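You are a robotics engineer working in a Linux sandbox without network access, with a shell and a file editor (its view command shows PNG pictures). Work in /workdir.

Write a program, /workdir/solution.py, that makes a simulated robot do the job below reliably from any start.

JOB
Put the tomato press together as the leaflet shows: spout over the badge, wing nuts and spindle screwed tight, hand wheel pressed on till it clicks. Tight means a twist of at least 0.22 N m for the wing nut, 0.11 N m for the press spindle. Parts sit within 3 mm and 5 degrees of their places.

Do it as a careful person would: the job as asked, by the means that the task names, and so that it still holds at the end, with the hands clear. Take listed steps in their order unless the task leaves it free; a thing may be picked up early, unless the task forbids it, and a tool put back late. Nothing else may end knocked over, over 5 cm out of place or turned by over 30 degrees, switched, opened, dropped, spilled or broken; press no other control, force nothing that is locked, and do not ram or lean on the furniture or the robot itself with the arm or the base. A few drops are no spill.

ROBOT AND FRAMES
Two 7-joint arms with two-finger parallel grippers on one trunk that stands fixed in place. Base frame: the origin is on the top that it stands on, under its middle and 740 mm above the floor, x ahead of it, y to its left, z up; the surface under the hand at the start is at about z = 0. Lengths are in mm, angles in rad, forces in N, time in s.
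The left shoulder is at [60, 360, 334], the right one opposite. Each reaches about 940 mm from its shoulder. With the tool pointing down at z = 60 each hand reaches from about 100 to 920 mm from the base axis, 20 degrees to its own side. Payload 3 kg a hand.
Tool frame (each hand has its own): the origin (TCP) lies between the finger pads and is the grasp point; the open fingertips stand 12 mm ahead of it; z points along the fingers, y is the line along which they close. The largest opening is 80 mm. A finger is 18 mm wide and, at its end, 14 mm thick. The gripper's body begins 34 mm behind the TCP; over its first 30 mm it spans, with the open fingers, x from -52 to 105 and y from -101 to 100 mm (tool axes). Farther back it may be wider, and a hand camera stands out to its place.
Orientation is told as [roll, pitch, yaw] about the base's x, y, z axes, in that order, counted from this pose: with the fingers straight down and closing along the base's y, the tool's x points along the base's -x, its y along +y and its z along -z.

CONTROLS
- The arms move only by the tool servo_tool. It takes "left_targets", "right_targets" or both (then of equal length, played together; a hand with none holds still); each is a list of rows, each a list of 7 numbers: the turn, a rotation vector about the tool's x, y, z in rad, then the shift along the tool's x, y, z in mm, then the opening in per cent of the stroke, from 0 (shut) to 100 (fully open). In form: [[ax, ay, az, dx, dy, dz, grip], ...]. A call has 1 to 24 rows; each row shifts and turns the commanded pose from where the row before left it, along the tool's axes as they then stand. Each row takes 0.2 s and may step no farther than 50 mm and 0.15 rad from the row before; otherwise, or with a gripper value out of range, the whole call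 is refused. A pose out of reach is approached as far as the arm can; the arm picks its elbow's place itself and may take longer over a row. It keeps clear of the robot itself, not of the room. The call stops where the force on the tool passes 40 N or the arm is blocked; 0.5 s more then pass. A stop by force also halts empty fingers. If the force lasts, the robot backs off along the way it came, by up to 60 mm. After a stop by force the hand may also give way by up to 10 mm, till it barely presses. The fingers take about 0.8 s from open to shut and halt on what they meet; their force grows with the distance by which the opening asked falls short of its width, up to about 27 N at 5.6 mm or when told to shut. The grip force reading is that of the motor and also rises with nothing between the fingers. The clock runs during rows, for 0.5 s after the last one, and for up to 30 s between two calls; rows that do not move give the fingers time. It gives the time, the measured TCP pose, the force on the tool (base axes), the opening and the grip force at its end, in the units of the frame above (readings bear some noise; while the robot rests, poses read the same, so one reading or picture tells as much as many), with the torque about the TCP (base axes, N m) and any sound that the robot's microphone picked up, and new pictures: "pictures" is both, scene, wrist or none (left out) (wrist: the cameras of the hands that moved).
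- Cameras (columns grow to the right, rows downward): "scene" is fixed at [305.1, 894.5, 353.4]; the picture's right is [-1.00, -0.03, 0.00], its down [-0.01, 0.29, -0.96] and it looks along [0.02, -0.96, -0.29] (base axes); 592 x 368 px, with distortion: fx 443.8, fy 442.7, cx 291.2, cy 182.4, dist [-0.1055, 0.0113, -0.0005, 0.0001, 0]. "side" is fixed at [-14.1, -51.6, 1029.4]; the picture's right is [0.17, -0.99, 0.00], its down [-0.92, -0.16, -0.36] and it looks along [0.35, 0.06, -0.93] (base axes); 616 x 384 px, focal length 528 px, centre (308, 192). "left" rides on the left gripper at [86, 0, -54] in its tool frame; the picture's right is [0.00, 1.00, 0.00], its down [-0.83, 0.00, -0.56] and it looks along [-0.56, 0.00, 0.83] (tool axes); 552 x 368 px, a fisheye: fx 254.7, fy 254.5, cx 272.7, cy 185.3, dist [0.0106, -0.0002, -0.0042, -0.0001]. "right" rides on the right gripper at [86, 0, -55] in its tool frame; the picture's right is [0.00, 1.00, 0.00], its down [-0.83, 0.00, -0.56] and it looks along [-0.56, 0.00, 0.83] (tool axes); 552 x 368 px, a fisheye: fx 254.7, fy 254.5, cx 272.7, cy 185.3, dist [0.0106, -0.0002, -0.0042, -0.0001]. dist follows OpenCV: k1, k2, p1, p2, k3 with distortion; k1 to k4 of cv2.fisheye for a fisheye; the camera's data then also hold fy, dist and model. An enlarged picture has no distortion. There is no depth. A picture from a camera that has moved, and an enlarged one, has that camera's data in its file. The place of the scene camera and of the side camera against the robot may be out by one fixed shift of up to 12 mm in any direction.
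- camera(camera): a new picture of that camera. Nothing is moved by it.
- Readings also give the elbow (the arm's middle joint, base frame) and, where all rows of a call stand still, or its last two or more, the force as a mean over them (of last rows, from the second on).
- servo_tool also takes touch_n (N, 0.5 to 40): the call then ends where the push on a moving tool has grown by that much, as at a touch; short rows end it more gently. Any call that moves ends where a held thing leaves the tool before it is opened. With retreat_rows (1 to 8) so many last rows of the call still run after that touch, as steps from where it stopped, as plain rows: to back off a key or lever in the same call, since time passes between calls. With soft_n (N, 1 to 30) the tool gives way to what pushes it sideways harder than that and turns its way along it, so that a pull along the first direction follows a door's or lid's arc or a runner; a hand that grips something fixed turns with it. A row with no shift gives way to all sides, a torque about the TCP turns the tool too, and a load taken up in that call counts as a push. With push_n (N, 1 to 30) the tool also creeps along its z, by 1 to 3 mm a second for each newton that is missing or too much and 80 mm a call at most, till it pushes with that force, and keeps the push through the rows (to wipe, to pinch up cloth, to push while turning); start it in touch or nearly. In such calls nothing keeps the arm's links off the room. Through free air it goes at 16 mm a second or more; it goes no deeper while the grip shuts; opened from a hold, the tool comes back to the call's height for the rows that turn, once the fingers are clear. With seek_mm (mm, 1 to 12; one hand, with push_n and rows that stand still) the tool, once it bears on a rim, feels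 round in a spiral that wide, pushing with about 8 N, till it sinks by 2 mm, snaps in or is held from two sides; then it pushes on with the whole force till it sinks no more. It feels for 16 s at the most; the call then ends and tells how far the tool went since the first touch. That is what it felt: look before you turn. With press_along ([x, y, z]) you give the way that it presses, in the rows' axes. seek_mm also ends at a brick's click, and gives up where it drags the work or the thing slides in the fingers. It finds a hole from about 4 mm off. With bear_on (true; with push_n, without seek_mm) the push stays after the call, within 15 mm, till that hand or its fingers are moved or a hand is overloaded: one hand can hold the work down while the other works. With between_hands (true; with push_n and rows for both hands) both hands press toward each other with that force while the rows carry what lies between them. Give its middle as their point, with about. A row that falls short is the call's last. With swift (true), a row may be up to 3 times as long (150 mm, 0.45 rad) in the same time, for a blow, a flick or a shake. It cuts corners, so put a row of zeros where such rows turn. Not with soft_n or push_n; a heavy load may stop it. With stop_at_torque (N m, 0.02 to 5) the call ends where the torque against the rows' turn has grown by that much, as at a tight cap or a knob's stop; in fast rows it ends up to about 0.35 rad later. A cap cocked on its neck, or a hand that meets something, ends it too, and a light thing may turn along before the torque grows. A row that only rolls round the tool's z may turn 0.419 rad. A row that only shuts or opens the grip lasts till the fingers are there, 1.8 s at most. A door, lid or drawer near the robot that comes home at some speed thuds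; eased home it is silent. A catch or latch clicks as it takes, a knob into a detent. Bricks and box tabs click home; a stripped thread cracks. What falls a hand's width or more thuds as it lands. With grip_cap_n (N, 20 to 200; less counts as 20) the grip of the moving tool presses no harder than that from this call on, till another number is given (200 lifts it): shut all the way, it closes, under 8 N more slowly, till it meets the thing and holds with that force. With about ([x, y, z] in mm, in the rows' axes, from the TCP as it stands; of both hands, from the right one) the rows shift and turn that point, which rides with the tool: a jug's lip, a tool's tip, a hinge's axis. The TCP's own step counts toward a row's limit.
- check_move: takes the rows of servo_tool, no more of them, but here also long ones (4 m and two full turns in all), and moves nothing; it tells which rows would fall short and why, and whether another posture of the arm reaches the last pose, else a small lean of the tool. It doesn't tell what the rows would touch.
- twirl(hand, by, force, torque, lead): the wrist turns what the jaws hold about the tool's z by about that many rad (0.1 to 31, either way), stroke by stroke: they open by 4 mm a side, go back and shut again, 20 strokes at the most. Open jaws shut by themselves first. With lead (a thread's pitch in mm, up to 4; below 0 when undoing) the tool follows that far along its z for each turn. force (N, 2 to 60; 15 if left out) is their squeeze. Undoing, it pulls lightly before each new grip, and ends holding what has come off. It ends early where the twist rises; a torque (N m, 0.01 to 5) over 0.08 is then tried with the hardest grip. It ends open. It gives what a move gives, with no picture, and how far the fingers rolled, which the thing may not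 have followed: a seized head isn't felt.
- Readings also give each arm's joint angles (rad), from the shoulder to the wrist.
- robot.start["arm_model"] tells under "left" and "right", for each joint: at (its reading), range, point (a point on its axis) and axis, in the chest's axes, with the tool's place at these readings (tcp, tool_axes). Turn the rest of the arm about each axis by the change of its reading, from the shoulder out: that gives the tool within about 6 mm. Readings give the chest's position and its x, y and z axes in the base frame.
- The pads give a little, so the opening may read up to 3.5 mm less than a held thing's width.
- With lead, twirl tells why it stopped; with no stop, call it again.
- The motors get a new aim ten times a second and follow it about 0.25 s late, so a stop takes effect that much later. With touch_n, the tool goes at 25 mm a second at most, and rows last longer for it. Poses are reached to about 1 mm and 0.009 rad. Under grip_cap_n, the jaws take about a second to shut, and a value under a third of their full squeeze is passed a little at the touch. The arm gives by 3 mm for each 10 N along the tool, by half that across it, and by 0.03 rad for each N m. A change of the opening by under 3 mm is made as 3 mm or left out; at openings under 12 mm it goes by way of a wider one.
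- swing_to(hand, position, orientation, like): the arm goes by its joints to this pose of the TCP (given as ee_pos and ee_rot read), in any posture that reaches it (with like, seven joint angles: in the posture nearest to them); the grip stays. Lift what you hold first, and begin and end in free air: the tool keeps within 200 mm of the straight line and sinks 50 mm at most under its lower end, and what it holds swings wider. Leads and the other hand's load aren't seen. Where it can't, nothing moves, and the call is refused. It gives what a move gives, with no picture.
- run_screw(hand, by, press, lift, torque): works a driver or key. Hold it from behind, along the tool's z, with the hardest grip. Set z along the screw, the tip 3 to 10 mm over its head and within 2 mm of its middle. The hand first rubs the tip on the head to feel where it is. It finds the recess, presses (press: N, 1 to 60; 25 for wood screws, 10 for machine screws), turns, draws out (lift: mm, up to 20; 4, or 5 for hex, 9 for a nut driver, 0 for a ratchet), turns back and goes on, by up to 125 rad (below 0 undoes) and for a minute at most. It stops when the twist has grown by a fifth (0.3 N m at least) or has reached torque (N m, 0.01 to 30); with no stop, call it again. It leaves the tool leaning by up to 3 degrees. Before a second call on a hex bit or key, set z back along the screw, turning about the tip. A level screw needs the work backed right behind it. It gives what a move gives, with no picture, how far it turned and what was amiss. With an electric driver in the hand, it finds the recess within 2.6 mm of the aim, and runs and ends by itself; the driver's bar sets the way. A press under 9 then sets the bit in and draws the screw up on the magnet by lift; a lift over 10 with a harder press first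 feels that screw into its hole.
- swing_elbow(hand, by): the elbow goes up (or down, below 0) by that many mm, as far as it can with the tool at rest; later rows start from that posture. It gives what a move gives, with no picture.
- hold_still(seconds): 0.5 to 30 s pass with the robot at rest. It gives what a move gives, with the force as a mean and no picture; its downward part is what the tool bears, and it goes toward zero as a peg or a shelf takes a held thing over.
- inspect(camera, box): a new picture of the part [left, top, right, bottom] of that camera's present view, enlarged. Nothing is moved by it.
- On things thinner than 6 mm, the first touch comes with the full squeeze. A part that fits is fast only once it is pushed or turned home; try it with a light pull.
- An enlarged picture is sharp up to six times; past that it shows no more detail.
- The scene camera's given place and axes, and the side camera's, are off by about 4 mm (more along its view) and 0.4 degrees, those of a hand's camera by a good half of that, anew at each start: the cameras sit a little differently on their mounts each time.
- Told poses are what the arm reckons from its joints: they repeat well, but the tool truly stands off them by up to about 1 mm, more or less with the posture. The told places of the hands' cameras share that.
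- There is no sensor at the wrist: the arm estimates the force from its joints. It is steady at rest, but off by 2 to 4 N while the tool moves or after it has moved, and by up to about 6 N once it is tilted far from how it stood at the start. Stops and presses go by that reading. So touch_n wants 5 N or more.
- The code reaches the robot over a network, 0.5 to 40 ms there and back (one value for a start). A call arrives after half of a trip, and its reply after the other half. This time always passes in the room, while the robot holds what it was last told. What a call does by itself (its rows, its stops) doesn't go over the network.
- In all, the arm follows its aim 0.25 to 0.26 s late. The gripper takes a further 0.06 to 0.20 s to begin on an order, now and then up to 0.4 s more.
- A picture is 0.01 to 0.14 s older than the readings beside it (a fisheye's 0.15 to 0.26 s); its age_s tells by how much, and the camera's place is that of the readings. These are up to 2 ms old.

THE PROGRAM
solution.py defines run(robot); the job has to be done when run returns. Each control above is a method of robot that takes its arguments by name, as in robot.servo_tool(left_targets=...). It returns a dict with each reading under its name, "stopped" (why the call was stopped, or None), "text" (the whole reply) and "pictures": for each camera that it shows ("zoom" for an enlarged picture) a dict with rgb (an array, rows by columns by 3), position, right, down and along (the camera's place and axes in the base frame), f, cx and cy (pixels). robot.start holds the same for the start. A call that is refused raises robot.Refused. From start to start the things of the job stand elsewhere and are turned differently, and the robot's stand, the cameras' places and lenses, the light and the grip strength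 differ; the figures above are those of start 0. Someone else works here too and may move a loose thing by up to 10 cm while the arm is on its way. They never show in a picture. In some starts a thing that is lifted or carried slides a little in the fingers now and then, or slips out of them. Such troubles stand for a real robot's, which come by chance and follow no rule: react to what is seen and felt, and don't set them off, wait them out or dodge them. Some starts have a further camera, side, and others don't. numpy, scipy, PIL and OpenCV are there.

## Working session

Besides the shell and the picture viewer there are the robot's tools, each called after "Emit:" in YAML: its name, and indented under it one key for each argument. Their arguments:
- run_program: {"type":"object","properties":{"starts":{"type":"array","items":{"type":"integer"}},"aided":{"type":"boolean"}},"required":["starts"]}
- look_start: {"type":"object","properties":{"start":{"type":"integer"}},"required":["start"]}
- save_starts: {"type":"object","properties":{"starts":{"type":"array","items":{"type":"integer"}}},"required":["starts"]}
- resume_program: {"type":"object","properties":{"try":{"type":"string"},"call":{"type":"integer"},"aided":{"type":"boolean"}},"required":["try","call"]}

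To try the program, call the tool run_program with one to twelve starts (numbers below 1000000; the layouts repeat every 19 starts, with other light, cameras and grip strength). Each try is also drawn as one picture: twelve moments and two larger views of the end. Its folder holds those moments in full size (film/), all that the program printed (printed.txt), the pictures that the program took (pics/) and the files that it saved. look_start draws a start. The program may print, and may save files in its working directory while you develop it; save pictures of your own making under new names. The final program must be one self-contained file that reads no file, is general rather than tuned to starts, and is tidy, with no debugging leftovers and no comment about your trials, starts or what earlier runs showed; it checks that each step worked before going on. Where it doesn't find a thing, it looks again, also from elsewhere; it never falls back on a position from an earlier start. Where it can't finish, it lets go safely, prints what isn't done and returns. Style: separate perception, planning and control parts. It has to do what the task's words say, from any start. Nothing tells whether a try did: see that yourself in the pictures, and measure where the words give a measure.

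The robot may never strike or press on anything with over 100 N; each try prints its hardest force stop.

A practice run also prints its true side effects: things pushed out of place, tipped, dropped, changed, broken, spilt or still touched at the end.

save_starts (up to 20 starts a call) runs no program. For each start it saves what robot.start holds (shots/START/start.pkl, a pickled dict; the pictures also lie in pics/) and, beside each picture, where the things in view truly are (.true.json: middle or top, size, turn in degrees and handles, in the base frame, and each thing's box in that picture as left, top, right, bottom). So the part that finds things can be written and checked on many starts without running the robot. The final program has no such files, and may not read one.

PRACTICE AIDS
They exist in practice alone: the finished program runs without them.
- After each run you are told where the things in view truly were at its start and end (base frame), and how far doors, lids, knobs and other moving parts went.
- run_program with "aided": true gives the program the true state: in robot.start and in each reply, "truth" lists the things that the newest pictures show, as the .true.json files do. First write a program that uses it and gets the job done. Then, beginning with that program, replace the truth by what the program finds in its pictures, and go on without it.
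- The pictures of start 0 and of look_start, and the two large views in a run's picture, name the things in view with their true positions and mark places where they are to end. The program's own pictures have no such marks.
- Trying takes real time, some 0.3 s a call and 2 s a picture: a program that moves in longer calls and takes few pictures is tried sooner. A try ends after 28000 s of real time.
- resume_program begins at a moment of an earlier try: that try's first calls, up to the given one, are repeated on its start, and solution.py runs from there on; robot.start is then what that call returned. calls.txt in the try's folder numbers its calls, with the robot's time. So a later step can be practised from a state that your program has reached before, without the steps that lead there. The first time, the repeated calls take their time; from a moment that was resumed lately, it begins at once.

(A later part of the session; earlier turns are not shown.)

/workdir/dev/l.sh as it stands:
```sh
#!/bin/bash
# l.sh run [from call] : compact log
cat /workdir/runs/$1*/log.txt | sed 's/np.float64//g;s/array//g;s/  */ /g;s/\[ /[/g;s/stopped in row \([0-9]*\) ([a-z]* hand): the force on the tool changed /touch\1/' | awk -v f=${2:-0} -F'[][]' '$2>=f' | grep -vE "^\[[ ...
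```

Emit:
run_program:
  starts: [118,122,123,124,125,126,130]

```text
start 118: the program ran to its end; ended at 2179 s after 1218 calls; force stops 0; side effects: none; picture: runs/046_start118/film.png
truly, at the start (base frame, mm): press base middle [297.0, 57.0, 78.0], turned -95.0 degrees; juice basin middle [401.0, 410.0, 21.0], turned -90.0 degrees; draining disc middle [257.0, 415.0, 19.0], turned -90.0 degrees; pierced drum middle [415.0, 255.0, 41.0], turned -90.0 degrees; pressing plate middle [270.0, 260.0, 40.0], turned -90.0 degrees; thrust button middle [205.0, -130.0, 12.0], turned 98.0 degrees; press crossbar middle [430.0, -200.0, 20.0], turned -90.0 degrees; column sleeve middle [360.0, -100.0, 63.0], turned -90.0 degrees; washer middle [270.0, -95.0, 18.0], turned -90.0 degrees; column sleeve middle [360.0, -155.0, 63.0], turned -90.0 degrees; washer middle [270.0, -145.0, 18.0], turned -90.0 degrees; wing nut middle [226.0, -172.0, 16.0], turned 0.0 degrees; wing nut middle [310.0, -250.0, 16.0], turned -136.0 degrees; press spindle middle [232.0, -210.0, 20.0], turned -165.0 degrees; hand wheel middle [337.0, -328.0, 22.0], turned -112.0 degrees; press leaflet middle [614.0, 76.0, 133.0], turned -95.0 degrees
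truly, at the end (base frame, mm): press base middle [297.0, 57.0, 78.0], turned -95.0 degrees; juice basin middle [286.0, 59.0, 31.0], turned -95.0 degrees; draining disc middle [298.0, 58.0, 33.0], turned 113.0 degrees; pierced drum middle [297.0, 57.0, 55.0], turned -101.0 degrees; pressing plate middle [297.0, 57.0, 76.0], turned -75.0 degrees; thrust button middle [298.0, 57.0, 107.0], turned 123.0 degrees; press crossbar middle [297.0, 57.0, 140.0], turned -95.0 degrees; column sleeve middle [290.0, -24.0, 73.0], turned -97.0 degrees; washer middle [305.0, 139.0, 145.0], turned -73.0 degrees; column sleeve middle [306.0, 139.0, 73.0], turned -48.0 degrees; washer middle [290.0, -24.0, 145.0], turned -31.0 degrees; wing nut middle [290.0, -24.0, 157.0], turned 27.0 degrees; wing nut middle [305.0, 139.0, 157.0], turned -111.0 degrees; press spindle middle [297.0, 57.0, 153.0], turned 14.0 degrees; hand wheel middle [297.0, 57.0, 188.0], turned 108.0 degrees
The press is put together.

start 122: the program ran to its end; ended at 2147 s after 1180 calls; force stops 0; side effects: none; picture: runs/046_start122/film.png
truly, at the start (base frame, mm): press base middle [285.0, 65.0, 78.0], turned -90.0 degrees; juice basin middle [401.0, 410.0, 21.0], turned -90.0 degrees; draining disc middle [257.0, 415.0, 19.0], turned -90.0 degrees; pierced drum middle [406.0, 245.0, 41.0], turned -68.0 degrees; pressing plate middle [270.0, 260.0, 40.0], turned -90.0 degrees; thrust button middle [336.0, -269.0, 15.0], turned 28.0 degrees; press crossbar middle [430.0, -200.0, 20.0], turned -90.0 degrees; column sleeve middle [360.0, -100.0, 63.0], turned -90.0 degrees; washer middle [270.0, -95.0, 18.0], turned -90.0 degrees; column sleeve middle [360.0, -155.0, 63.0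], turned -90.0 degrees; washer middle [270.0, -145.0, 18.0], turned -90.0 degrees; wing nut middle [270.0, -200.0, 18.0], turned 0.0 degrees; wing nut middle [208.0, -200.0, 8.0], turned -8.0 degrees; press spindle middle [311.0, -114.0, 20.0], turned 152.0 degrees; hand wheel middle [359.0, -345.0, 17.0], turned -108.0 degrees; press leaflet middle [621.0, 104.0, 133.0], turned -90.0 degrees
truly, at the end (base frame, mm): press base middle [285.0, 65.0, 78.0], turned -90.0 degrees; juice basin middle [276.0, 65.0, 31.0], turned -90.0 degrees; draining disc middle [287.0, 65.0, 33.0], turned -100.0 degrees; pierced drum middle [286.0, 65.0, 55.0], turned -112.0 degrees; pressing plate middle [286.0, 65.0, 76.0], turned -92.0 degrees; thrust button middle [286.0, 66.0, 107.0], turned 35.0 degrees; press crossbar middle [286.0, 65.0, 140.0], turned -90.0 degrees; column sleeve middle [286.0, -16.0, 73.0], turned -97.0 degrees; washer middle [286.0, 147.0, 145.0], turned -74.0 degrees; column sleeve middle [286.0, 146.0, 73.0], turned -37.0 degrees; washer middle [286.0, -17.0, 145.0], turned -151.0 degrees; wing nut middle [286.0, -17.0, 157.0], turned 42.0 degrees; wing nut middle [286.0, 147.0, 157.0], turned 75.0 degrees; press spindle middle [286.0, 65.0, 153.0], turned -13.0 degrees; hand wheel middle [286.0, 65.0, 188.0], turned 28.0 degrees
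The press is put together.

start 123: the program ran to its end; ended at 1576 s after 964 calls; force stops 0; side effects: none; picture: runs/046_start123/film.png
truly, at the start (base frame, mm): press base middle [326.0, -50.0, 78.0], turned 3.0 degrees; juice basin middle [440.0, 294.0, 21.0], turned -26.0 degrees; draining disc middle [257.0, 315.0, 19.0], turned -90.0 degrees; pierced drum middle [440.0, 112.0, 41.0], turned -60.0 degrees; pressing plate middle [270.0, 160.0, 40.0], turned -90.0 degrees; thrust button middle [243.0, -392.0, 15.0], turned -4.0 degrees; press crossbar middle [430.0, -300.0, 20.0], turned -90.0 degrees; column sleeve middle [360.0, -200.0, 63.0], turned -90.0 degrees; washer middle [270.0, -195.0, 18.0], turned -90.0 degrees; column sleeve middle [360.0, -255.0, 63.0], turned -90.0 degrees; washer middle [270.0, -245.0, 18.0], turned -90.0 degrees; wing nut middle [244.0, -314.0, 16.0], turned -79.0 degrees; wing nut middle [288.0, -359.0, 16.0], turned -87.0 degrees; press spindle middle [416.0, -429.0, 20.0], turned -151.0 degrees; hand wheel middle [339.0, -450.0, 18.0], turned 28.0 degrees; press leaflet middle [615.0, -35.0, 133.0], turned -90.0 degrees
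truly, at the end (base frame, mm): press base middle [326.0, -50.0, 78.0], turned 3.0 degrees; juice basin middle [325.0, -61.0, 31.0], turned 3.0 degrees; draining disc middle [365.0, 216.0, 19.0], turned 165.0 degrees; pierced drum middle [440.0, 112.0, 41.0], turned -60.0 degrees; pressing plate middle [270.0, 160.0, 40.0], turned -90.0 degrees; thrust button middle [243.0, -392.0, 15.0], turned -4.0 degrees; press crossbar middle [430.0, -300.0, 20.0], turned -90.0 degrees; column sleeve middle [360.0, -200.0, 63.0], turned -90.0 degrees; washer middle [270.0, -195.0, 18.0], turned -90.0 degrees; column sleeve middle [360.0, -255.0, 63.0], turned -90.0 degrees; washer middle [270.0, -245.0, 18.0], turned -90.0 degrees; wing nut middle [244.0, -314.0, 16.0], turned -79.0 degrees; wing nut middle [288.0, -359.0, 16.0], turned -87.0 degrees; press spindle middle [416.0, -429.0, 20.0], turned -151.0 degrees; hand wheel middle [339.0, -450.0, 18.0], turned 28.0 degrees
At the disc: the disc is not where it was. Looking again.
At the disc: no way was found to take the disc to its place. Looking again.
Stopped, as the disc does not come to sit as it should. Not done: disc, drum, plate, button, sleeve, sleeve, crossbar, washer, washer, nut, nut, spindle, wheel.

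start 124: the program ran to its end; ended at 2311 s after 1253 calls; force stops 0; side effects: none; picture: runs/046_start124/film.png
truly, at the start (base frame, mm): press base middle [322.0, 112.0, 78.0], turned -100.0 degrees; juice basin middle [401.0, 460.0, 21.0], turned -90.0 degrees; draining disc middle [257.0, 465.0, 19.0], turned -90.0 degrees; pierced drum middle [410.0, 332.0, 41.0], turned 84.0 degrees; pressing plate middle [259.0, 344.0, 40.0], turned 85.0 degrees; thrust button middle [207.0, -205.0, 12.0], turned -114.0 degrees; press crossbar middle [430.0, -150.0, 20.0], turned -90.0 degrees; column sleeve middle [360.0, -50.0, 63.0], turned -90.0 degrees; washer middle [270.0, -45.0, 18.0], turned -90.0 degrees; column sleeve middle [360.0, -105.0, 63.0], turned -90.0 degrees; washer middle [270.0, -95.0, 18.0], turned -90.0 degrees; wing nut middle [295.0, -144.0, 16.0], turned 144.0 degrees; wing nut middle [282.0, -270.0, 16.0], turned -44.0 degrees; press spindle middle [233.0, -136.0, 20.0], turned 111.0 degrees; hand wheel middle [360.0, -255.0, 22.0], turned -33.0 degrees; press leaflet middle [628.0, 131.0, 133.0], turned -89.0 degrees
truly, at the end (base frame, mm): press base middle [322.0, 112.0, 78.0], turned -100.0 degrees; juice basin middle [312.0, 114.0, 31.0], turned -100.0 degrees; draining disc middle [324.0, 112.0, 33.0], turned 141.0 degrees; pierced drum middle [323.0, 112.0, 55.0], turned 49.0 degrees; pressing plate middle [322.0, 111.0, 76.0], turned 63.0 degrees; thrust button middle [322.0, 111.0, 107.0], turned 23.0 degrees; press crossbar middle [323.0, 112.0, 140.0], turned -100.0 degrees; column sleeve middle [307.0, 32.0, 73.0], turned -92.0 degrees; washer middle [337.0, 193.0, 145.0], turned -119.0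 degrees; column sleeve middle [338.0, 193.0, 73.0], turned -55.0 degrees; washer middle [307.0, 32.0, 145.0], turned -44.0 degrees; wing nut middle [308.0, 31.0, 157.0], turned -134.0 degrees; wing nut middle [337.0, 193.0, 157.0], turned -102.0 degrees; press spindle middle [323.0, 112.0, 153.0], turned -175.0 degrees; hand wheel middle [323.0, 112.0, 188.0], turned -156.0 degrees
The press is put together.

start 125: the program ran to its end; ended at 2392 s after 1330 calls; force stops 0; side effects: none; picture: runs/046_start125/film.png
truly, at the start (base frame, mm): press base middle [199.0, 115.0, 78.0], turned 94.0 degrees; juice basin middle [351.0, 450.0, 21.0], turned 85.0 degrees; draining disc middle [207.0, 465.0, 19.0], turned -90.0 degrees; pierced drum middle [374.0, 321.0, 41.0], turned -93.0 degrees; pressing plate middle [209.0, 295.0, 40.0], turned 121.0 degrees; thrust button middle [176.0, -209.0, 15.0], turned 118.0 degrees; press crossbar middle [380.0, -150.0, 20.0], turned -90.0 degrees; column sleeve middle [310.0, -50.0, 63.0], turned -90.0 degrees; washer middle [220.0, -45.0, 18.0], turned -90.0 degrees; column sleeve middle [310.0, -105.0, 63.0], turned -90.0 degrees; washer middle [220.0, -95.0, 18.0], turned -90.0 degrees; wing nut middle [176.0, -133.0, 16.0], turned 101.0 degrees; wing nut middle [221.0, -163.0, 16.0], turned 120.0 degrees; press spindle middle [277.0, -192.0, 20.0], turned -129.0 degrees; hand wheel middle [296.0, -300.0, 18.0], turned -46.0 degrees; press leaflet middle [566.0, 152.0, 133.0], turned -92.0 degrees
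truly, at the end (base frame, mm): press base middle [199.0, 116.0, 78.0], turned 94.0 degrees; juice basin middle [211.0, 116.0, 31.0], turned 93.0 degrees; draining disc middle [199.0, 115.0, 33.0], turned 104.0 degrees; pierced drum middle [199.0, 116.0, 55.0], turned -19.0 degrees; pressing plate middle [199.0, 116.0, 76.0], turned 145.0 degrees; thrust button middle [199.0, 117.0, 107.0], turned 68.0 degrees; press crossbar middle [199.0, 116.0, 140.0], turned -86.0 degrees; column sleeve middle [194.0, 197.0, 73.0], turned -159.0 degrees; washer middle [204.0, 34.0, 145.0], turned -68.0 degrees; column sleeve middle [203.0, 33.0, 73.0], turned -84.0 degrees; washer middle [193.0, 197.0, 145.0], turned 160.0 degrees; wing nut middle [193.0, 197.0, 157.0], turned -67.0 degrees; wing nut middle [204.0, 34.0, 157.0], turned 153.0 degrees; press spindle middle [199.0, 116.0, 153.0], turned -168.0 degrees; hand wheel middle [199.0, 116.0, 188.0], turned -126.0 degrees
At the nut: the nut slipped out of the fingers. Looking again.
At the nut: the nut is not where it was. Looking again.
The press is put together.

start 126: the program ran to its end; ended at 2392 s after 1290 calls; force stops 0; side effects: none; picture: runs/046_start126/film.png
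truly, at the start (base frame, mm): press base middle [231.0, 60.0, 78.0], turned 89.0 degrees; juice basin middle [354.0, 390.0, 21.0], turned -78.0 degrees; draining disc middle [207.0, 415.0, 19.0], turned -90.0 degrees; pierced drum middle [365.0, 255.0, 41.0], turned -90.0 degrees; pressing plate middle [220.0, 260.0, 40.0], turned -90.0 degrees; thrust button middle [189.0, -260.0, 15.0], turned -6.0 degrees; press crossbar middle [393.0, -223.0, 20.0], turned -79.0 degrees; column sleeve middle [310.0, -100.0, 63.0], turned -90.0 degrees; washer middle [220.0, -95.0, 18.0], turned -90.0 degrees; column sleeve middle [310.0, -155.0, 63.0], turned -90.0 degrees; washer middle [220.0, -145.0, 18.0], turned -90.0 degrees; wing nut middle [279.0, -220.0, 16.0], turned 140.0 degrees; wing nut middle [178.0, -130.0, 16.0], turned -78.0 degrees; press spindle middle [391.0, -85.0, 20.0], turned 122.0 degrees; hand wheel middle [295.0, -323.0, 22.0], turned 127.0 degrees; press leaflet middle [569.0, 136.0, 133.0], turned -93.0 degrees
truly, at the end (base frame, mm): press base middle [231.0, 61.0, 78.0], turned 89.0 degrees; juice basin middle [243.0, 61.0, 31.0], turned 89.0 degrees; draining disc middle [231.0, 60.0, 33.0], turned -125.0 degrees; pierced drum middle [231.0, 59.0, 55.0], turned -47.0 degrees; pressing plate middle [231.0, 60.0, 76.0], turned 28.0 degrees; thrust button middle [230.0, 61.0, 107.0], turned -121.0 degrees; press crossbar middle [231.0, 61.0, 140.0], turned -91.0 degrees; column sleeve middle [232.0, 143.0, 73.0], turned -53.0 degrees; washer middle [233.0, 143.0, 145.0], turned -90.0 degrees; column sleeve middle [229.0, -22.0, 73.0], turned -93.0 degrees; washer middle [229.0, -22.0, 145.0], turned -74.0 degrees; wing nut middle [233.0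, 143.0, 157.0], turned -175.0 degrees; wing nut middle [228.0, -21.0, 157.0], turned 19.0 degrees; press spindle middle [231.0, 61.0, 153.0], turned 155.0 degrees; hand wheel middle [231.0, 61.0, 188.0], turned 115.0 degrees
The press is put together.

start 130: the program ran to its end; ended at 2800 s after 1582 calls; force stops 0; side effects: none; picture: runs/046_start130/film.png
truly, at the start (base frame, mm): press base middle [218.0, 72.0, 78.0], turned -17.0 degrees; juice basin middle [475.0, 410.0, 21.0], turned 111.0 degrees; draining disc middle [257.0, 415.0, 19.0], turned -90.0 degrees; pierced drum middle [423.0, 199.0, 41.0], turned -35.0 degrees; pressing plate middle [270.0, 260.0, 40.0], turned -90.0 degrees; thrust button middle [211.0, -139.0, 11.0], turned -69.0 degrees; press crossbar middle [469.0, -298.0, 18.0], turned 92.0 degrees; column sleeve middle [360.0, -100.0, 63.0], turned -90.0 degrees; washer middle [270.0, -95.0, 18.0], turned -90.0 degrees; column sleeve middle [360.0, -155.0, 63.0], turned -90.0 degrees; washer middle [270.0, -145.0, 18.0], turned -90.0 degrees; wing nut middle [236.0, -215.0, 16.0], turned 110.0 degrees; wing nut middle [223.0, -58.0, 8.0], turned 173.0 degrees; press spindle middle [293.0, -192.0, 20.0], turned -64.0 degrees; hand wheel middle [346.0, -313.0, 22.0], turned -19.0 degrees; press leaflet middle [620.0, 40.0, 133.0], turned -92.0 degrees
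truly, at the end (base frame, mm): press base middle [218.0, 72.0, 78.0], turned -17.0 degrees; juice basin middle [215.0, 61.0, 31.0], turned -16.0 degrees; draining disc middle [219.0, 72.0, 33.0], turned 42.0 degrees; pierced drum middle [219.0, 72.0, 55.0], turned 2.0 degrees; pressing plate middle [218.0, 72.0, 76.0], turned -89.0 degrees; thrust button middle [218.0, 71.0, 107.0], turned -142.0 degrees; press crossbar middle [219.0, 72.0, 140.0], turned 163.0 degrees; column sleeve middle [297.0, 48.0, 73.0], turned -58.0 degrees; washer middle [297.0, 47.0, 145.0], turned -98.0 degrees; column sleeve middle [140.0, 97.0, 73.0], turned 8.0 degrees; washer middle [140.0, 96.0, 145.0], turned -19.0 degrees; wing nut middle [297.0, 48.0, 157.0], turned -124.0 degrees; wing nut middle [140.0, 97.0, 157.0], turned 30.0 degrees; press spindle middle [219.0, 72.0, 153.0], turned 155.0 degrees; hand wheel middle [219.0, 72.0, 188.0], turned -168.0 degrees
The washer lies where no hand gets at it. Opening the press again.
At the crossbar: the press is not where it was. Looking again.
At the crossbar: the press is not where it was. Looking again.
The press is put together.
```

```bash
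cd /workdir
W=170 dev/l.sh 046_start123 100 | grep -vE "settle|down False|open |twirl|level" | head -90
```

```text
[101] touch 2.869 [0.30 0.70 -0.50]
[101] inserted [-0.63 0.59 -0.13] [0.30 0.70 -0.50] [-0.02 0.06 0.05]
[101] centre [0.59 -0.66 -0.00]
[121] press [325.03 -48.49 0.00] 0.049 moved [-1.18 -0.08] 0.691
[121] examine basin [324.42 -60.00 30.17] 0.000 moved [-3.05 0.99 -0.41] 0.745
[121] CHECK basin [-1.20 0.54 -0.83] -0.001 -0.831
[121] CPU disc 51 rss 374 19:48:56
[121] ===== wheel left [251.94 322.90 25.07] 15.002 56 2.577 [343.99 240.73 14.06] 0.499 68.000 68.000 0.000
[132] examine wheel [247.99 320.46 24.04] 0.448 moved [-3.95 -2.44 -1.03] 0.687
[132] replan [-6.80 -3.13 0.06] 0.277
[132] ===== wheel left [247.99 320.46 24.81] 30.841 56.852135 3.630 [344.56 240.73 13.50] 0.448 68.852135 68.852135 0.000
[142] examine wheel [256.63 315.24 17.63] 3.142 moved [8.64 -5.22 -7.18] 0.763
[142] replan [7.57 8.21 -19.20] 2.694
[142] ===== wheel left [256.63 315.24 20.55] 134.999 25.39999 5.805 [350.00 240.73 33.10] 3.142 37.39999 37.39999 0.000
[152] examine wheel [263.71 313.76 23.61] 0.000 moved [7.08 -1.48 3.06] 0.782
[152] replan [18.77 7.56 -21.14] 3.142
[152] ===== wheel right [263.71 313.76 20.55] 15.002 56 2.236 [350.00 240.73 8.00] 0.000 68.000 68.000 0.000
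[166] examine wheel [266.26 297.37 19.25] 0.000 moved [2.56 -16.39 -1.30] 0.666
[166] replan [2.56 -16.39 0.00] 0.005
[166] ===== wheel right [266.26 297.37 20.55] 0.256 56 2.506 [350.00 240.73 8.00] 0.000 68.000 68.000 0.000
[175] examine wheel [265.48 303.71 17.77] 0.000 moved [-0.78 6.34 -2.78] 0.724
[175] replan [-0.78 6.34 0.00] 0.014
[175] ===== wheel right [265.48 303.71 20.55] 15.002 56 2.370 [350.00 240.73 8.00] 0.000 68.000 68.000 0.000
[184] examine wheel [270.56 297.05 19.11] 0.000 moved [5.07 -6.66 -1.44] 0.661
[184] replan [5.09 -6.66 0.00] 0.015
[184] ===== wheel right [270.56 297.05 20.55] 15.002 56 2.197 [350.00 240.73 8.00] 0.000 68.000 68.000 0.000
[194] examine wheel [255.40 316.83 17.53] 3.142 moved [-15.16 19.78 -3.02] 0.682
[194] replan [-15.84 21.39 -15.03] 3.142
[194] ===== wheel left [255.40 316.83 20.55] 134.999 25.40001 5.789 [350.00 240.73 33.10] 3.142 37.40001 37.40001 0.000
[206] examine wheel [257.29 314.70 17.87] 0.000 moved [1.89 -2.14 -2.68] 0.775
[206] replan [10.85 -16.04 -21.14] 3.142
[206] ===== wheel right [257.29 314.70 20.55] 15.002 56 2.447 [350.00 240.73 8.00] 0.000 68.000 68.000 0.000
[220] examine wheel [265.13 296.82 19.57] 0.000 moved [7.84 -17.88 -0.98] 0.676
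[220] replan [7.85 -17.87 0.00] 0.015
[220] ===== wheel right [265.13 296.82 20.55] 15.002 56 2.151 [350.00 240.73 8.00] 0.000 68.000 68.000 0.000
[228] examine wheel [270.35 296.88 18.65] 0.000 moved [5.23 0.06 -1.90] 0.653
[228] replan [5.21 0.05 -0.00] 0.017
[228] ===== wheel right [270.35 296.88 20.55] 15.002 56 2.492 [350.00 240.73 8.00] 0.000 68.000 68.000 0.000
[236] examine wheel [258.62 295.46 18.69] 0.000 moved [-11.73 -1.42 -1.86] 0.679
[236] replan [-11.74 -1.43 0.00] 0.016
[236] ===== wheel right [258.62 295.46 20.55] 15.002 56 2.441 [350.00 240.73 8.00] 0.000 68.000 68.000 0.000
[244] examine wheel [261.27 299.70 14.81] 0.000 moved [2.65 4.24 -5.74] 0.659
[244] replan [2.64 4.24 -4.02] 0.014
[252] examine disc [255.84 315.83 19.38] 0.000 moved [-0.96 1.07 0.53] 0.841
[252] ===== wheel left [261.27 299.70 14.81] 30.002 55.977623 2.675 [350.00 240.73 8.00] 0.000 67.97762 67.97762 0.000
[266] examine wheel [255.50 320.06 26.15] 0.634 moved [-5.78 20.35 11.34] 0.763
[266] replan [-2.05 10.83 4.33] 0.635
[266] ===== wheel right [255.50 320.06 25.63] 30.001 56 3.544 [342.56 240.73 15.52] 0.634 68.000 68.000 0.000
[280] examine wheel [255.71 316.18 17.91] 3.142 moved [0.21 -3.87 -7.72] 0.652
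[280] replan [-0.94 -1.00 -17.39] 2.507
[280] ===== wheel left [255.71 316.18 20.55] 134.999 25.399998 5.792 [350.00 240.73 33.10] 3.142 37.399998 37.399998 0.000
[294] examine wheel [256.83 314.92 23.06] 0.000 moved [1.12 -1.26 2.51] 0.742
[294] replan [0.49 -2.10 -21.14] 3.142
[294] ===== wheel left [256.83 314.92 20.55] 45.001 56 3.921 [350.00 240.73 8.00] 0.000 68.000 68.000 6.000
[306] examine wheel [256.77 314.61 18.51] 0.000 moved [-0.05 -0.31 -2.04] 0.758
[312] shut 22.800 [0.70 -0.90 1.40]
[315] ===== wheel left [256.77 314.61 20.55] 30.001 56 2.476 [350.00 240.73 8.00] 0.000 68.000 68.000 0.000
[328] examine wheel [256.09 315.71 17.49] 3.142 moved [-0.68 1.10 -3.06] 0.682
[328] replan [-5.55 3.88 -17.70] 3.142
[328] ===== wheel left [256.09 315.71 20.55] 134.999 25.40002 6.109 [350.00 240.73 33.10] 3.142 37.40002 37.40002 0.000
[339] examine wheel [257.24 315.09 17.90] 3.142 moved [1.15 -0.62 -2.65] 0.750
[342] shut 0.000 [3.10 0.50 -0.60]
[345] ===== wheel left [257.24 315.09 20.55] 134.999 25.400002 5.762 [350.00 240.73 33.10] 3.142 37.4 37.4 0.000
[357] examine wheel [262.14 324.00 23.03] 0.480 moved [4.90 8.91 2.48] 0.757
[357] replan [12.84 6.53 -19.47] 2.662
[357] ===== wheel left [262.14 324.00 24.96] 15.002 56 1.370 [344.21 240.73 13.83] 0.480 68.000 68.000 0.000
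[367] examine wheel [263.31 313.49 24.30] 0.000 moved [1.17 -10.51 -0.66] 0.747
[367] replan [-3.50 -9.17 0.67] 0.480
[367] ===== wheel left [263.31 313.49 24.30] 30.001 56 1.529 [350.00 240.73 8.00] 0.000 68.000 68.000 0.000
[378] examine wheel [265.85 320.08 17.25] 3.142 moved [2.54 6.60 -7.04] 0.725
[378] replan [0.94 5.30 -17.17] 3.142
[378] ===== wheel left [265.85 320.08 20.55] 144.999 25.331133 8.312 [350.00 253.09 32.93] 1.396 37.33113 37.33113 0.000
[390] examine wheel [266.19 319.81 17.30] 3.142 moved [0.34 -0.27 -3.25] 0.681
[393] shut 21.100 [0.10 -1.50 0.70]
[397] grip wheel 21.100 [2.41 0.11 3.08] [-0.00 -0.01 -0.00] 0.611
[397] ===== wheel left held 145.734 22.100 2.612 [350.00 253.09 32.93] 1.396 22.100 34.100 0.000
[402] grip wheel 21.100 [3.59 0.40 0.45] [-0.00 -0.00 -0.01] 0.657
[402] ===== wheel left held 145.165 22.100 2.973 [350.00 253.09 32.93] 1.396 22.100 34.100 7.000
[407] grip wheel 21.100 [6.16 -0.14 -1.92] [0.00 0.00 0.00] 0.675
[407] ===== wheel left held 144.928 22.100 4.032 [350.00 253.09 32.93] 1.396 22.100 34.100 7.000
[412] grip wheel 21.100 [7.12 -0.27 -2.20] [0.00 0.00 0.00] 0.662
[414] inserted [-0.06 0.29 4.47] [1.30 1.10 0.10] [-0.22 -0.01 -0.09]
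[417] ===== disc right [255.84 315.83 18.85] 0.256 23.600 4.203 [323.81 -48.01 22.00] 0.000 35.600 35.600 0.000
[425] swing off right [0.44 1.43 1.31 1.46 -1.40 1.33 -0.01] [0.01 -0.06 -0.06 0.01 0.07 -0.05 -0.01] [-0.04 -0.63 0.30]
[431] examine disc [249.87 346.97 15.14] 0.000 moved [-5.97 31.14 -3.71] 0.108
[431] TROUBLE the disc is not where it was
[462] disc [((0.83), ([357.00, 217.00, 18.00]), 180), ((0.54), ([440.00, 111.00, 18.00]), 0)]
[462] wheel [((0.58), ([340.00, -449.00, 15.00]), 41), ((0.23), ([297.00, -34.00, 31.00]), 0)]
[462] spindle [((0.57), ([417.00, -429.00, 19.00]), 90), ((0.23), ([436.00, 536.00, 12.00]), 81)]
[462] CPU surveyed 170 rss 384 19:56:07
```

```bash
cd /workdir && W=220 dev/l.sh 046_start123 | head -14; W=170 dev/l.sh 046_start123 462 | grep -vE "settle|down False|twirl|level" | head -50; grep -n "wheel" src/b_parts.py; grep -n '"disc"' src/b_parts.py
```

```text
[56] base [((0.7), ([325.00, -51.00, 79.00]), 0), ((0.11), ([349.00, 450.00, 78.00]), 0)]
[56] crossbar [((0.72), ([429.00, -299.00, 23.00]), 0), ((0.07), ([343.00, 402.00, 17.00]), 0)]
[56] basin [((0.71), ([439.00, 294.00, 21.00]), 0), ((0.24), ([265.00, 326.00, 20.00]), 0)]
[56] drum [((0.77), ([440.00, 112.00, 41.00]), 0), ((0.31), ([251.00, 315.00, 41.00]), 0)]
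[56] plate [((0.79), ([270.00, 160.00, 40.00]), 0), ((0.15), ([259.00, 562.00, 31.00]), 0)]
[56] disc [((0.72), ([257.00, 315.00, 20.00]), 0), ((0.54), ([439.00, 113.00, 19.00]), 0)]
[56] wheel [((0.57), ([252.00, 323.00, 25.00]), 29), ((0.47), ([339.00, -446.00, 13.00]), 29)]
[56] spindle [((0.55), ([415.00, -428.00, 22.00]), 88), ((0.34), ([408.00, 484.00, 9.00]), 97)]
[56] button [((0.63), ([244.00, -391.00, 16.00]), 0), ((0.29), ([237.00, -306.00, 13.00]), 0)]
[56] nut [((0.58), ([289.00, -358.00, 18.00]), 95), ((0.62), ([244.00, -313.00, 18.00]), 90), ((0.3), ([241.00, -328.00, 11.00]), 110)]
[56] CPU basin 46 rss 374 19:47:47
[56] ===== basin left [439.10 294.04 21.00] 0.256 10 0.959 [325.36 -49.40 18.00] 0.000 22.000 22.000 0.000
[69] examine basin [440.46 294.86 20.36] 0.000 moved [1.36 0.81 -0.64] 0.709
[70] settle 0 [0.27 0.08 -0.40] 0.003
[462] disc [((0.83), ([357.00, 217.00, 18.00]), 180), ((0.54), ([440.00, 111.00, 18.00]), 0)]
[462] wheel [((0.58), ([340.00, -449.00, 15.00]), 41), ((0.23), ([297.00, -34.00, 31.00]), 0)]
[462] spindle [((0.57), ([417.00, -429.00, 19.00]), 90), ((0.23), ([436.00, 536.00, 12.00]), 81)]
[462] CPU surveyed 170 rss 384 19:56:07
[473] examine disc [357.35 217.04 18.34] 3.142 moved [0.10 -0.01 -0.51] 0.872
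[473] ===== push disc [357.35 217.04 18.85] right [9.57 23.10 0.00] [-0.00 -0.00 -1.00]
[488] examine disc [357.02 216.46 18.54] 3.142 moved [-0.33 -0.58 -0.31] 0.842
[494] open 13.300 [0.80 1.40 0.40]
[504] examine disc [365.76 239.33 18.72] 3.142 moved [0.69 2.34 -0.13] 0.777
[504] ===== push disc [365.76 239.33 18.85] left [-0.00 -50.00 0.00] [0.00 0.71 -0.71]
[520] examine disc [365.65 239.92 18.12] 3.142 moved [-0.11 0.59 -0.73] 0.791
[523] touch 2.251 [1.40 -1.80 3.50]
[523] down True [0.18 -0.77 2.25] [1.40 -1.80 3.50]
[528] open 13.400 [-0.70 -1.30 1.50]
[541] examine disc [363.41 208.36 18.17] 3.142 moved [-2.05 15.04 -0.68] 0.873
[541] ===== push disc [363.41 208.36 18.85] right [9.57 23.10 0.00] [-0.00 -0.00 -1.00]
[554] examine disc [361.31 209.23 18.71] 3.142 moved [-2.09 0.87 -0.14] 0.820
[561] open 13.300 [0.90 -0.10 0.00]
[569] examine disc [370.18 228.59 19.10] 3.142 moved [0.92 -1.47 0.25] 0.805
[569] ===== push disc [370.18 228.59 18.85] left [-17.68 -17.68 0.00] [-0.30 0.30 -0.91]
[583] examine disc [371.66 227.96 18.17] 3.142 moved [1.47 -0.62 -0.68] 0.850
[589] open 13.400 [-1.10 -1.70 -0.40]
[597] examine disc [351.41 215.18 18.17] 3.142 moved [-4.17 2.49 -0.68] 0.873
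[597] ===== push disc [351.41 215.18 18.85] left [17.68 -17.68 0.00] [-0.30 -0.30 -0.91]
[609] examine disc [350.47 215.20 18.57] 3.142 moved [-0.94 0.02 -0.28] 0.846
[618] open 13.400 [0.20 -1.60 -1.00]
[628] examine disc [362.13 197.05 18.76] 3.142 moved [-3.52 -2.37 -0.09] 0.837
[628] ===== push disc [362.13 197.05 18.85] right [9.57 23.10 0.00] [-0.00 0.00 -1.00]
[640] examine disc [361.43 197.91 19.08] 3.142 moved [-0.70 0.86 0.23] 0.770
[646] open 13.300 [1.10 1.20 0.80]
[654] examine disc [370.31 218.69 19.01] 3.142 moved [0.32 0.25 0.16] 0.799
[654] ===== push disc [370.31 218.69 18.85] left [-17.68 -17.68 0.00] [-0.30 0.30 -0.91]
[669] examine disc [372.02 218.07 18.18] 3.142 moved [1.71 -0.62 -0.67] 0.869
[675] open 13.400 [-1.20 -1.40 -0.20]
[685] examine disc [352.86 203.19 18.09] 3.142 moved [-3.69 0.80 -0.76] 0.862
[685] ===== push disc [352.86 203.19 18.85] left [25.00 0.00 0.00] [-0.42 -0.00 -0.91]
[697] examine disc [353.47 203.40 18.03] 3.142 moved [0.61 0.22 -0.82] 0.874
[704] open 13.400 [0.40 -2.50 -0.40]
[714] examine disc [368.59 202.42 18.73] 3.142 moved [-6.68 -1.49 -0.12] 0.870
[714] ===== push disc [368.59 202.42 18.85] right [9.57 23.10 0.00] [-0.00 0.00 -1.00]
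[729] examine disc [366.38 202.95 18.47] 3.142 moved [-2.20 0.54 -0.38] 0.809
[735] open 13.300 [1.00 2.00 0.90]
[743] examine disc [377.95 225.41 19.02] 3.142 moved [3.52 1.43 0.17] 0.805
[743] TROUBLE no way was found to take the disc to its place
[775] wheel [((0.56), ([339.00, -448.00, 18.00]), 42), ((0.21), ([293.00, 595.00, 13.00]), 180)]
[775] spindle [((0.55), ([414.00, -427.00, 23.00]), 88), ((0.28), ([407.00, 486.00, 10.00]), 82)]
[775] CPU surveyed 329 rss 384 20:03:15
[786] examine disc [379.92 224.81 18.46] 3.142 moved [-0.10 0.00 -0.39] 0.881
[786] ===== push disc [379.92 224.81 18.85] left [-23.10 -9.57 0.00] [0.00 -0.00 -1.00]
[796] examine disc [379.42 224.29 18.27] 3.142 moved [-0.50 -0.53 -0.58] 0.860
44:    "wheel": Shape(Round([(12.7, 0), (12.7, 15.2), (28, 15.2), (28, 25.1)], [(5.2, 0), (5.2, 10)])),
115:    Fit("wheel", "spindle", (0, 0, 54), 11, stand_off=2.0),
15:TOPS = {"drying board": BOARD_TOP, "peg board": BOARD_TOP, "base": BASE_TOP, "basin": 4.0, "disc": 7.0, "plate": 6.0,
30:    "disc": Shape(
106:    Fit("disc", "base", (0, 0, 22), 10, guide="basin", play=2.0),
107:    Fit("drum", "base", (0, 0, 22), 7, guide="disc", play=2.8),
```

```bash
cd /workdir && grep -h "\] wheel \[" runs/04[356]_start*/log.txt | sed 's/np.float64//g;s/array//g;s/  */ /g' | cut -c1-150; grep -h "examine wheel" runs/04[356]_start1[0-13-9]*/log.txt runs/046_start12[24-9]/log.txt | awk '{print $NF}' | sort -n | tr '\n' ' '; ls runs/046_start123/ | grep -E "^s[0-9]" | sed -n 5,16p | tr '\n' ' '
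```

```text
[56] wheel [((0.7), ([ 332.00, -346.00, 11.00]), 0), ((0.32), ([307.00, 413.00, 20.00]), 0)]
[56] wheel [((0.54), ([ 295.00, -299.00, 15.00]), 41), ((0.42), ([221.00, 453.00, 19.00]), 0)]
[950] wheel [((0.53), ([ 295.00, -299.00, 15.00]), 41), ((0.21), ([275.00, 615.00, 13.00]), 180)]
[1524] wheel [((0.7), ([391.00, -67.00, 21.00]), 180), ((0.27), ([365.00, 654.00, 13.00]), 180)]
[1654] wheel [((0.22), ([375.00, 637.00, 10.00]), 180), ((0.22), ([275.00, 615.00, 13.00]), 180)]
[1676] wheel [((0.53), ([ 50.00, -5.00, 136.00]), 0), ((0.22), ([375.00, 636.00, 11.00]), 180)]
[1720] wheel [((0.28), ([365.00, 654.00, 14.00]), 180), ((0.22), ([275.00, 615.00, 13.00]), 180)]
[1762] wheel [((0.28), ([365.00, 654.00, 14.00]), 180), ((0.22), ([275.00, 615.00, 13.00]), 180)]
[1790] wheel [((0.29), ([365.00, 654.00, 13.00]), 180), ((0.23), ([275.00, 615.00, 12.00]), 180)]
[1822] wheel [((0.22), ([376.00, 638.00, 8.00]), 180), ((0.21), ([275.00, 614.00, 9.00]), 180)]
[1853] wheel [((0.28), ([365.00, 654.00, 14.00]), 180), ((0.22), ([275.00, 615.00, 13.00]), 180)]
[1871] wheel [((0.44), ([ 50.00, -5.00, 136.00]), 0), ((0.28), ([366.00, 654.00, 13.00]), 180)]
[1914] wheel [((0.28), ([365.00, 653.00, 14.00]), 180), ((0.22), ([275.00, 615.00, 13.00]), 180)]
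[56] wheel [((0.74), ([ 346.00, -315.00, 19.00]), 0), ((0.38), ([263.00, 394.00, 20.00]), 0)]
[56] wheel [((0.73), ([ 309.00, -246.00, 17.00]), 0), ((0.33), ([263.00, 441.00, 21.00]), 0)]
[56] wheel [((0.73), ([ 363.00, -290.00, 16.00]), 0), ((0.17), ([402.00, 391.00, 20.00]), 0)]
[56] wheel [((0.72), ([ 338.00, -328.00, 17.00]), 0), ((0.35), ([263.00, 393.00, 19.00]), 0)]
[56] wheel [((0.71), ([ 365.00, -374.00, 17.00]), 0), ((0.21), ([311.00, 601.00, 14.00]), 0)]
[56] wheel [((0.72), ([ 340.00, -317.00, 21.00]), 0), ((0.34), ([269.00, 373.00, 19.00]), 0)]
[56] wheel [((0.6), ([ 367.00, -394.00, 16.00]), 42), ((0.35), ([267.00, 325.00, 17.00]), 0)]
[56] wheel [((0.76), ([ 352.00, -289.00, 16.00]), 0), ((0.31), ([430.00, 254.00, 17.00]), 0)]
[56] wheel [((0.77), ([ 353.00, -289.00, 16.00]), 0), ((0.36), ([264.00, 394.00, 19.00]), 0)]
[56] wheel [((0.66), ([ 370.00, -443.00, 18.00]), 22), ((0.33), ([268.00, 300.00, 17.00]), 0)]
[56] wheel [((0.68), ([ 336.00, -329.00, 17.00]), 0), ((0.37), ([265.00, 395.00, 21.00]), 0)]
[56] wheel [((0.66), ([ 360.00, -345.00, 14.00]), 21), ((0.35), ([267.00, 396.00, 20.00]), 0)]
[56] wheel [((0.57), ([252.00, 323.00, 25.00]), 29), ((0.47), ([ 339.00, -446.00, 13.00]), 29)]
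[462] wheel [((0.58), ([ 340.00, -449.00, 15.00]), 41), ((0.23), ([297.00, -34.00, 31.00]), 0)]
[775] wheel [((0.56), ([ 339.00, -448.00, 18.00]), 42), ((0.21), ([293.00, 595.00, 13.00]), 180)]
[56] wheel [((0.76), ([ 361.00, -257.00, 17.00]), 0), ((0.3), ([264.00, 439.00, 21.00]), 0)]
[56] wheel [((0.56), ([ 296.00, -298.00, 13.00]), 41), ((0.36), ([222.00, 448.00, 19.00]), 0)]
[1023] wheel [((0.55), ([ 296.00, -298.00, 14.00]), 42), ((0.26), ([368.00, 654.00, 12.00]), 180)]
[56] wheel [((0.57), ([ 295.00, -323.00, 18.00]), 0), ((0.37), ([213.00, 397.00, 20.00]), 0)]
[56] wheel [((0.68), ([ 348.00, -313.00, 19.00]), 0), ((0.37), ([252.00, 398.00, 19.00]), 0)]
0.164 0.189 0.196 0.723 0.724 0.728 0.730 0.736 0.741 0.746 0.747 0.749 0.759 0.761 0.762 0.762 0.784 0.785 0.793 0.798 0.799 0.801 0.814 0.814 0.820 0.822 0.826 0.827 0.832 0.834 0.835 0.836 0.845 0.853 0.862 0.866 s005_91.jpg s006_93.jpg s007_121.jpg s008_121.jpg s009_132.jpg s010_132.jpg s011_142.jpg s012_142.jpg s013_152.jpg s014_152.jpg s015_166.jpg s016_166.jpg 
```

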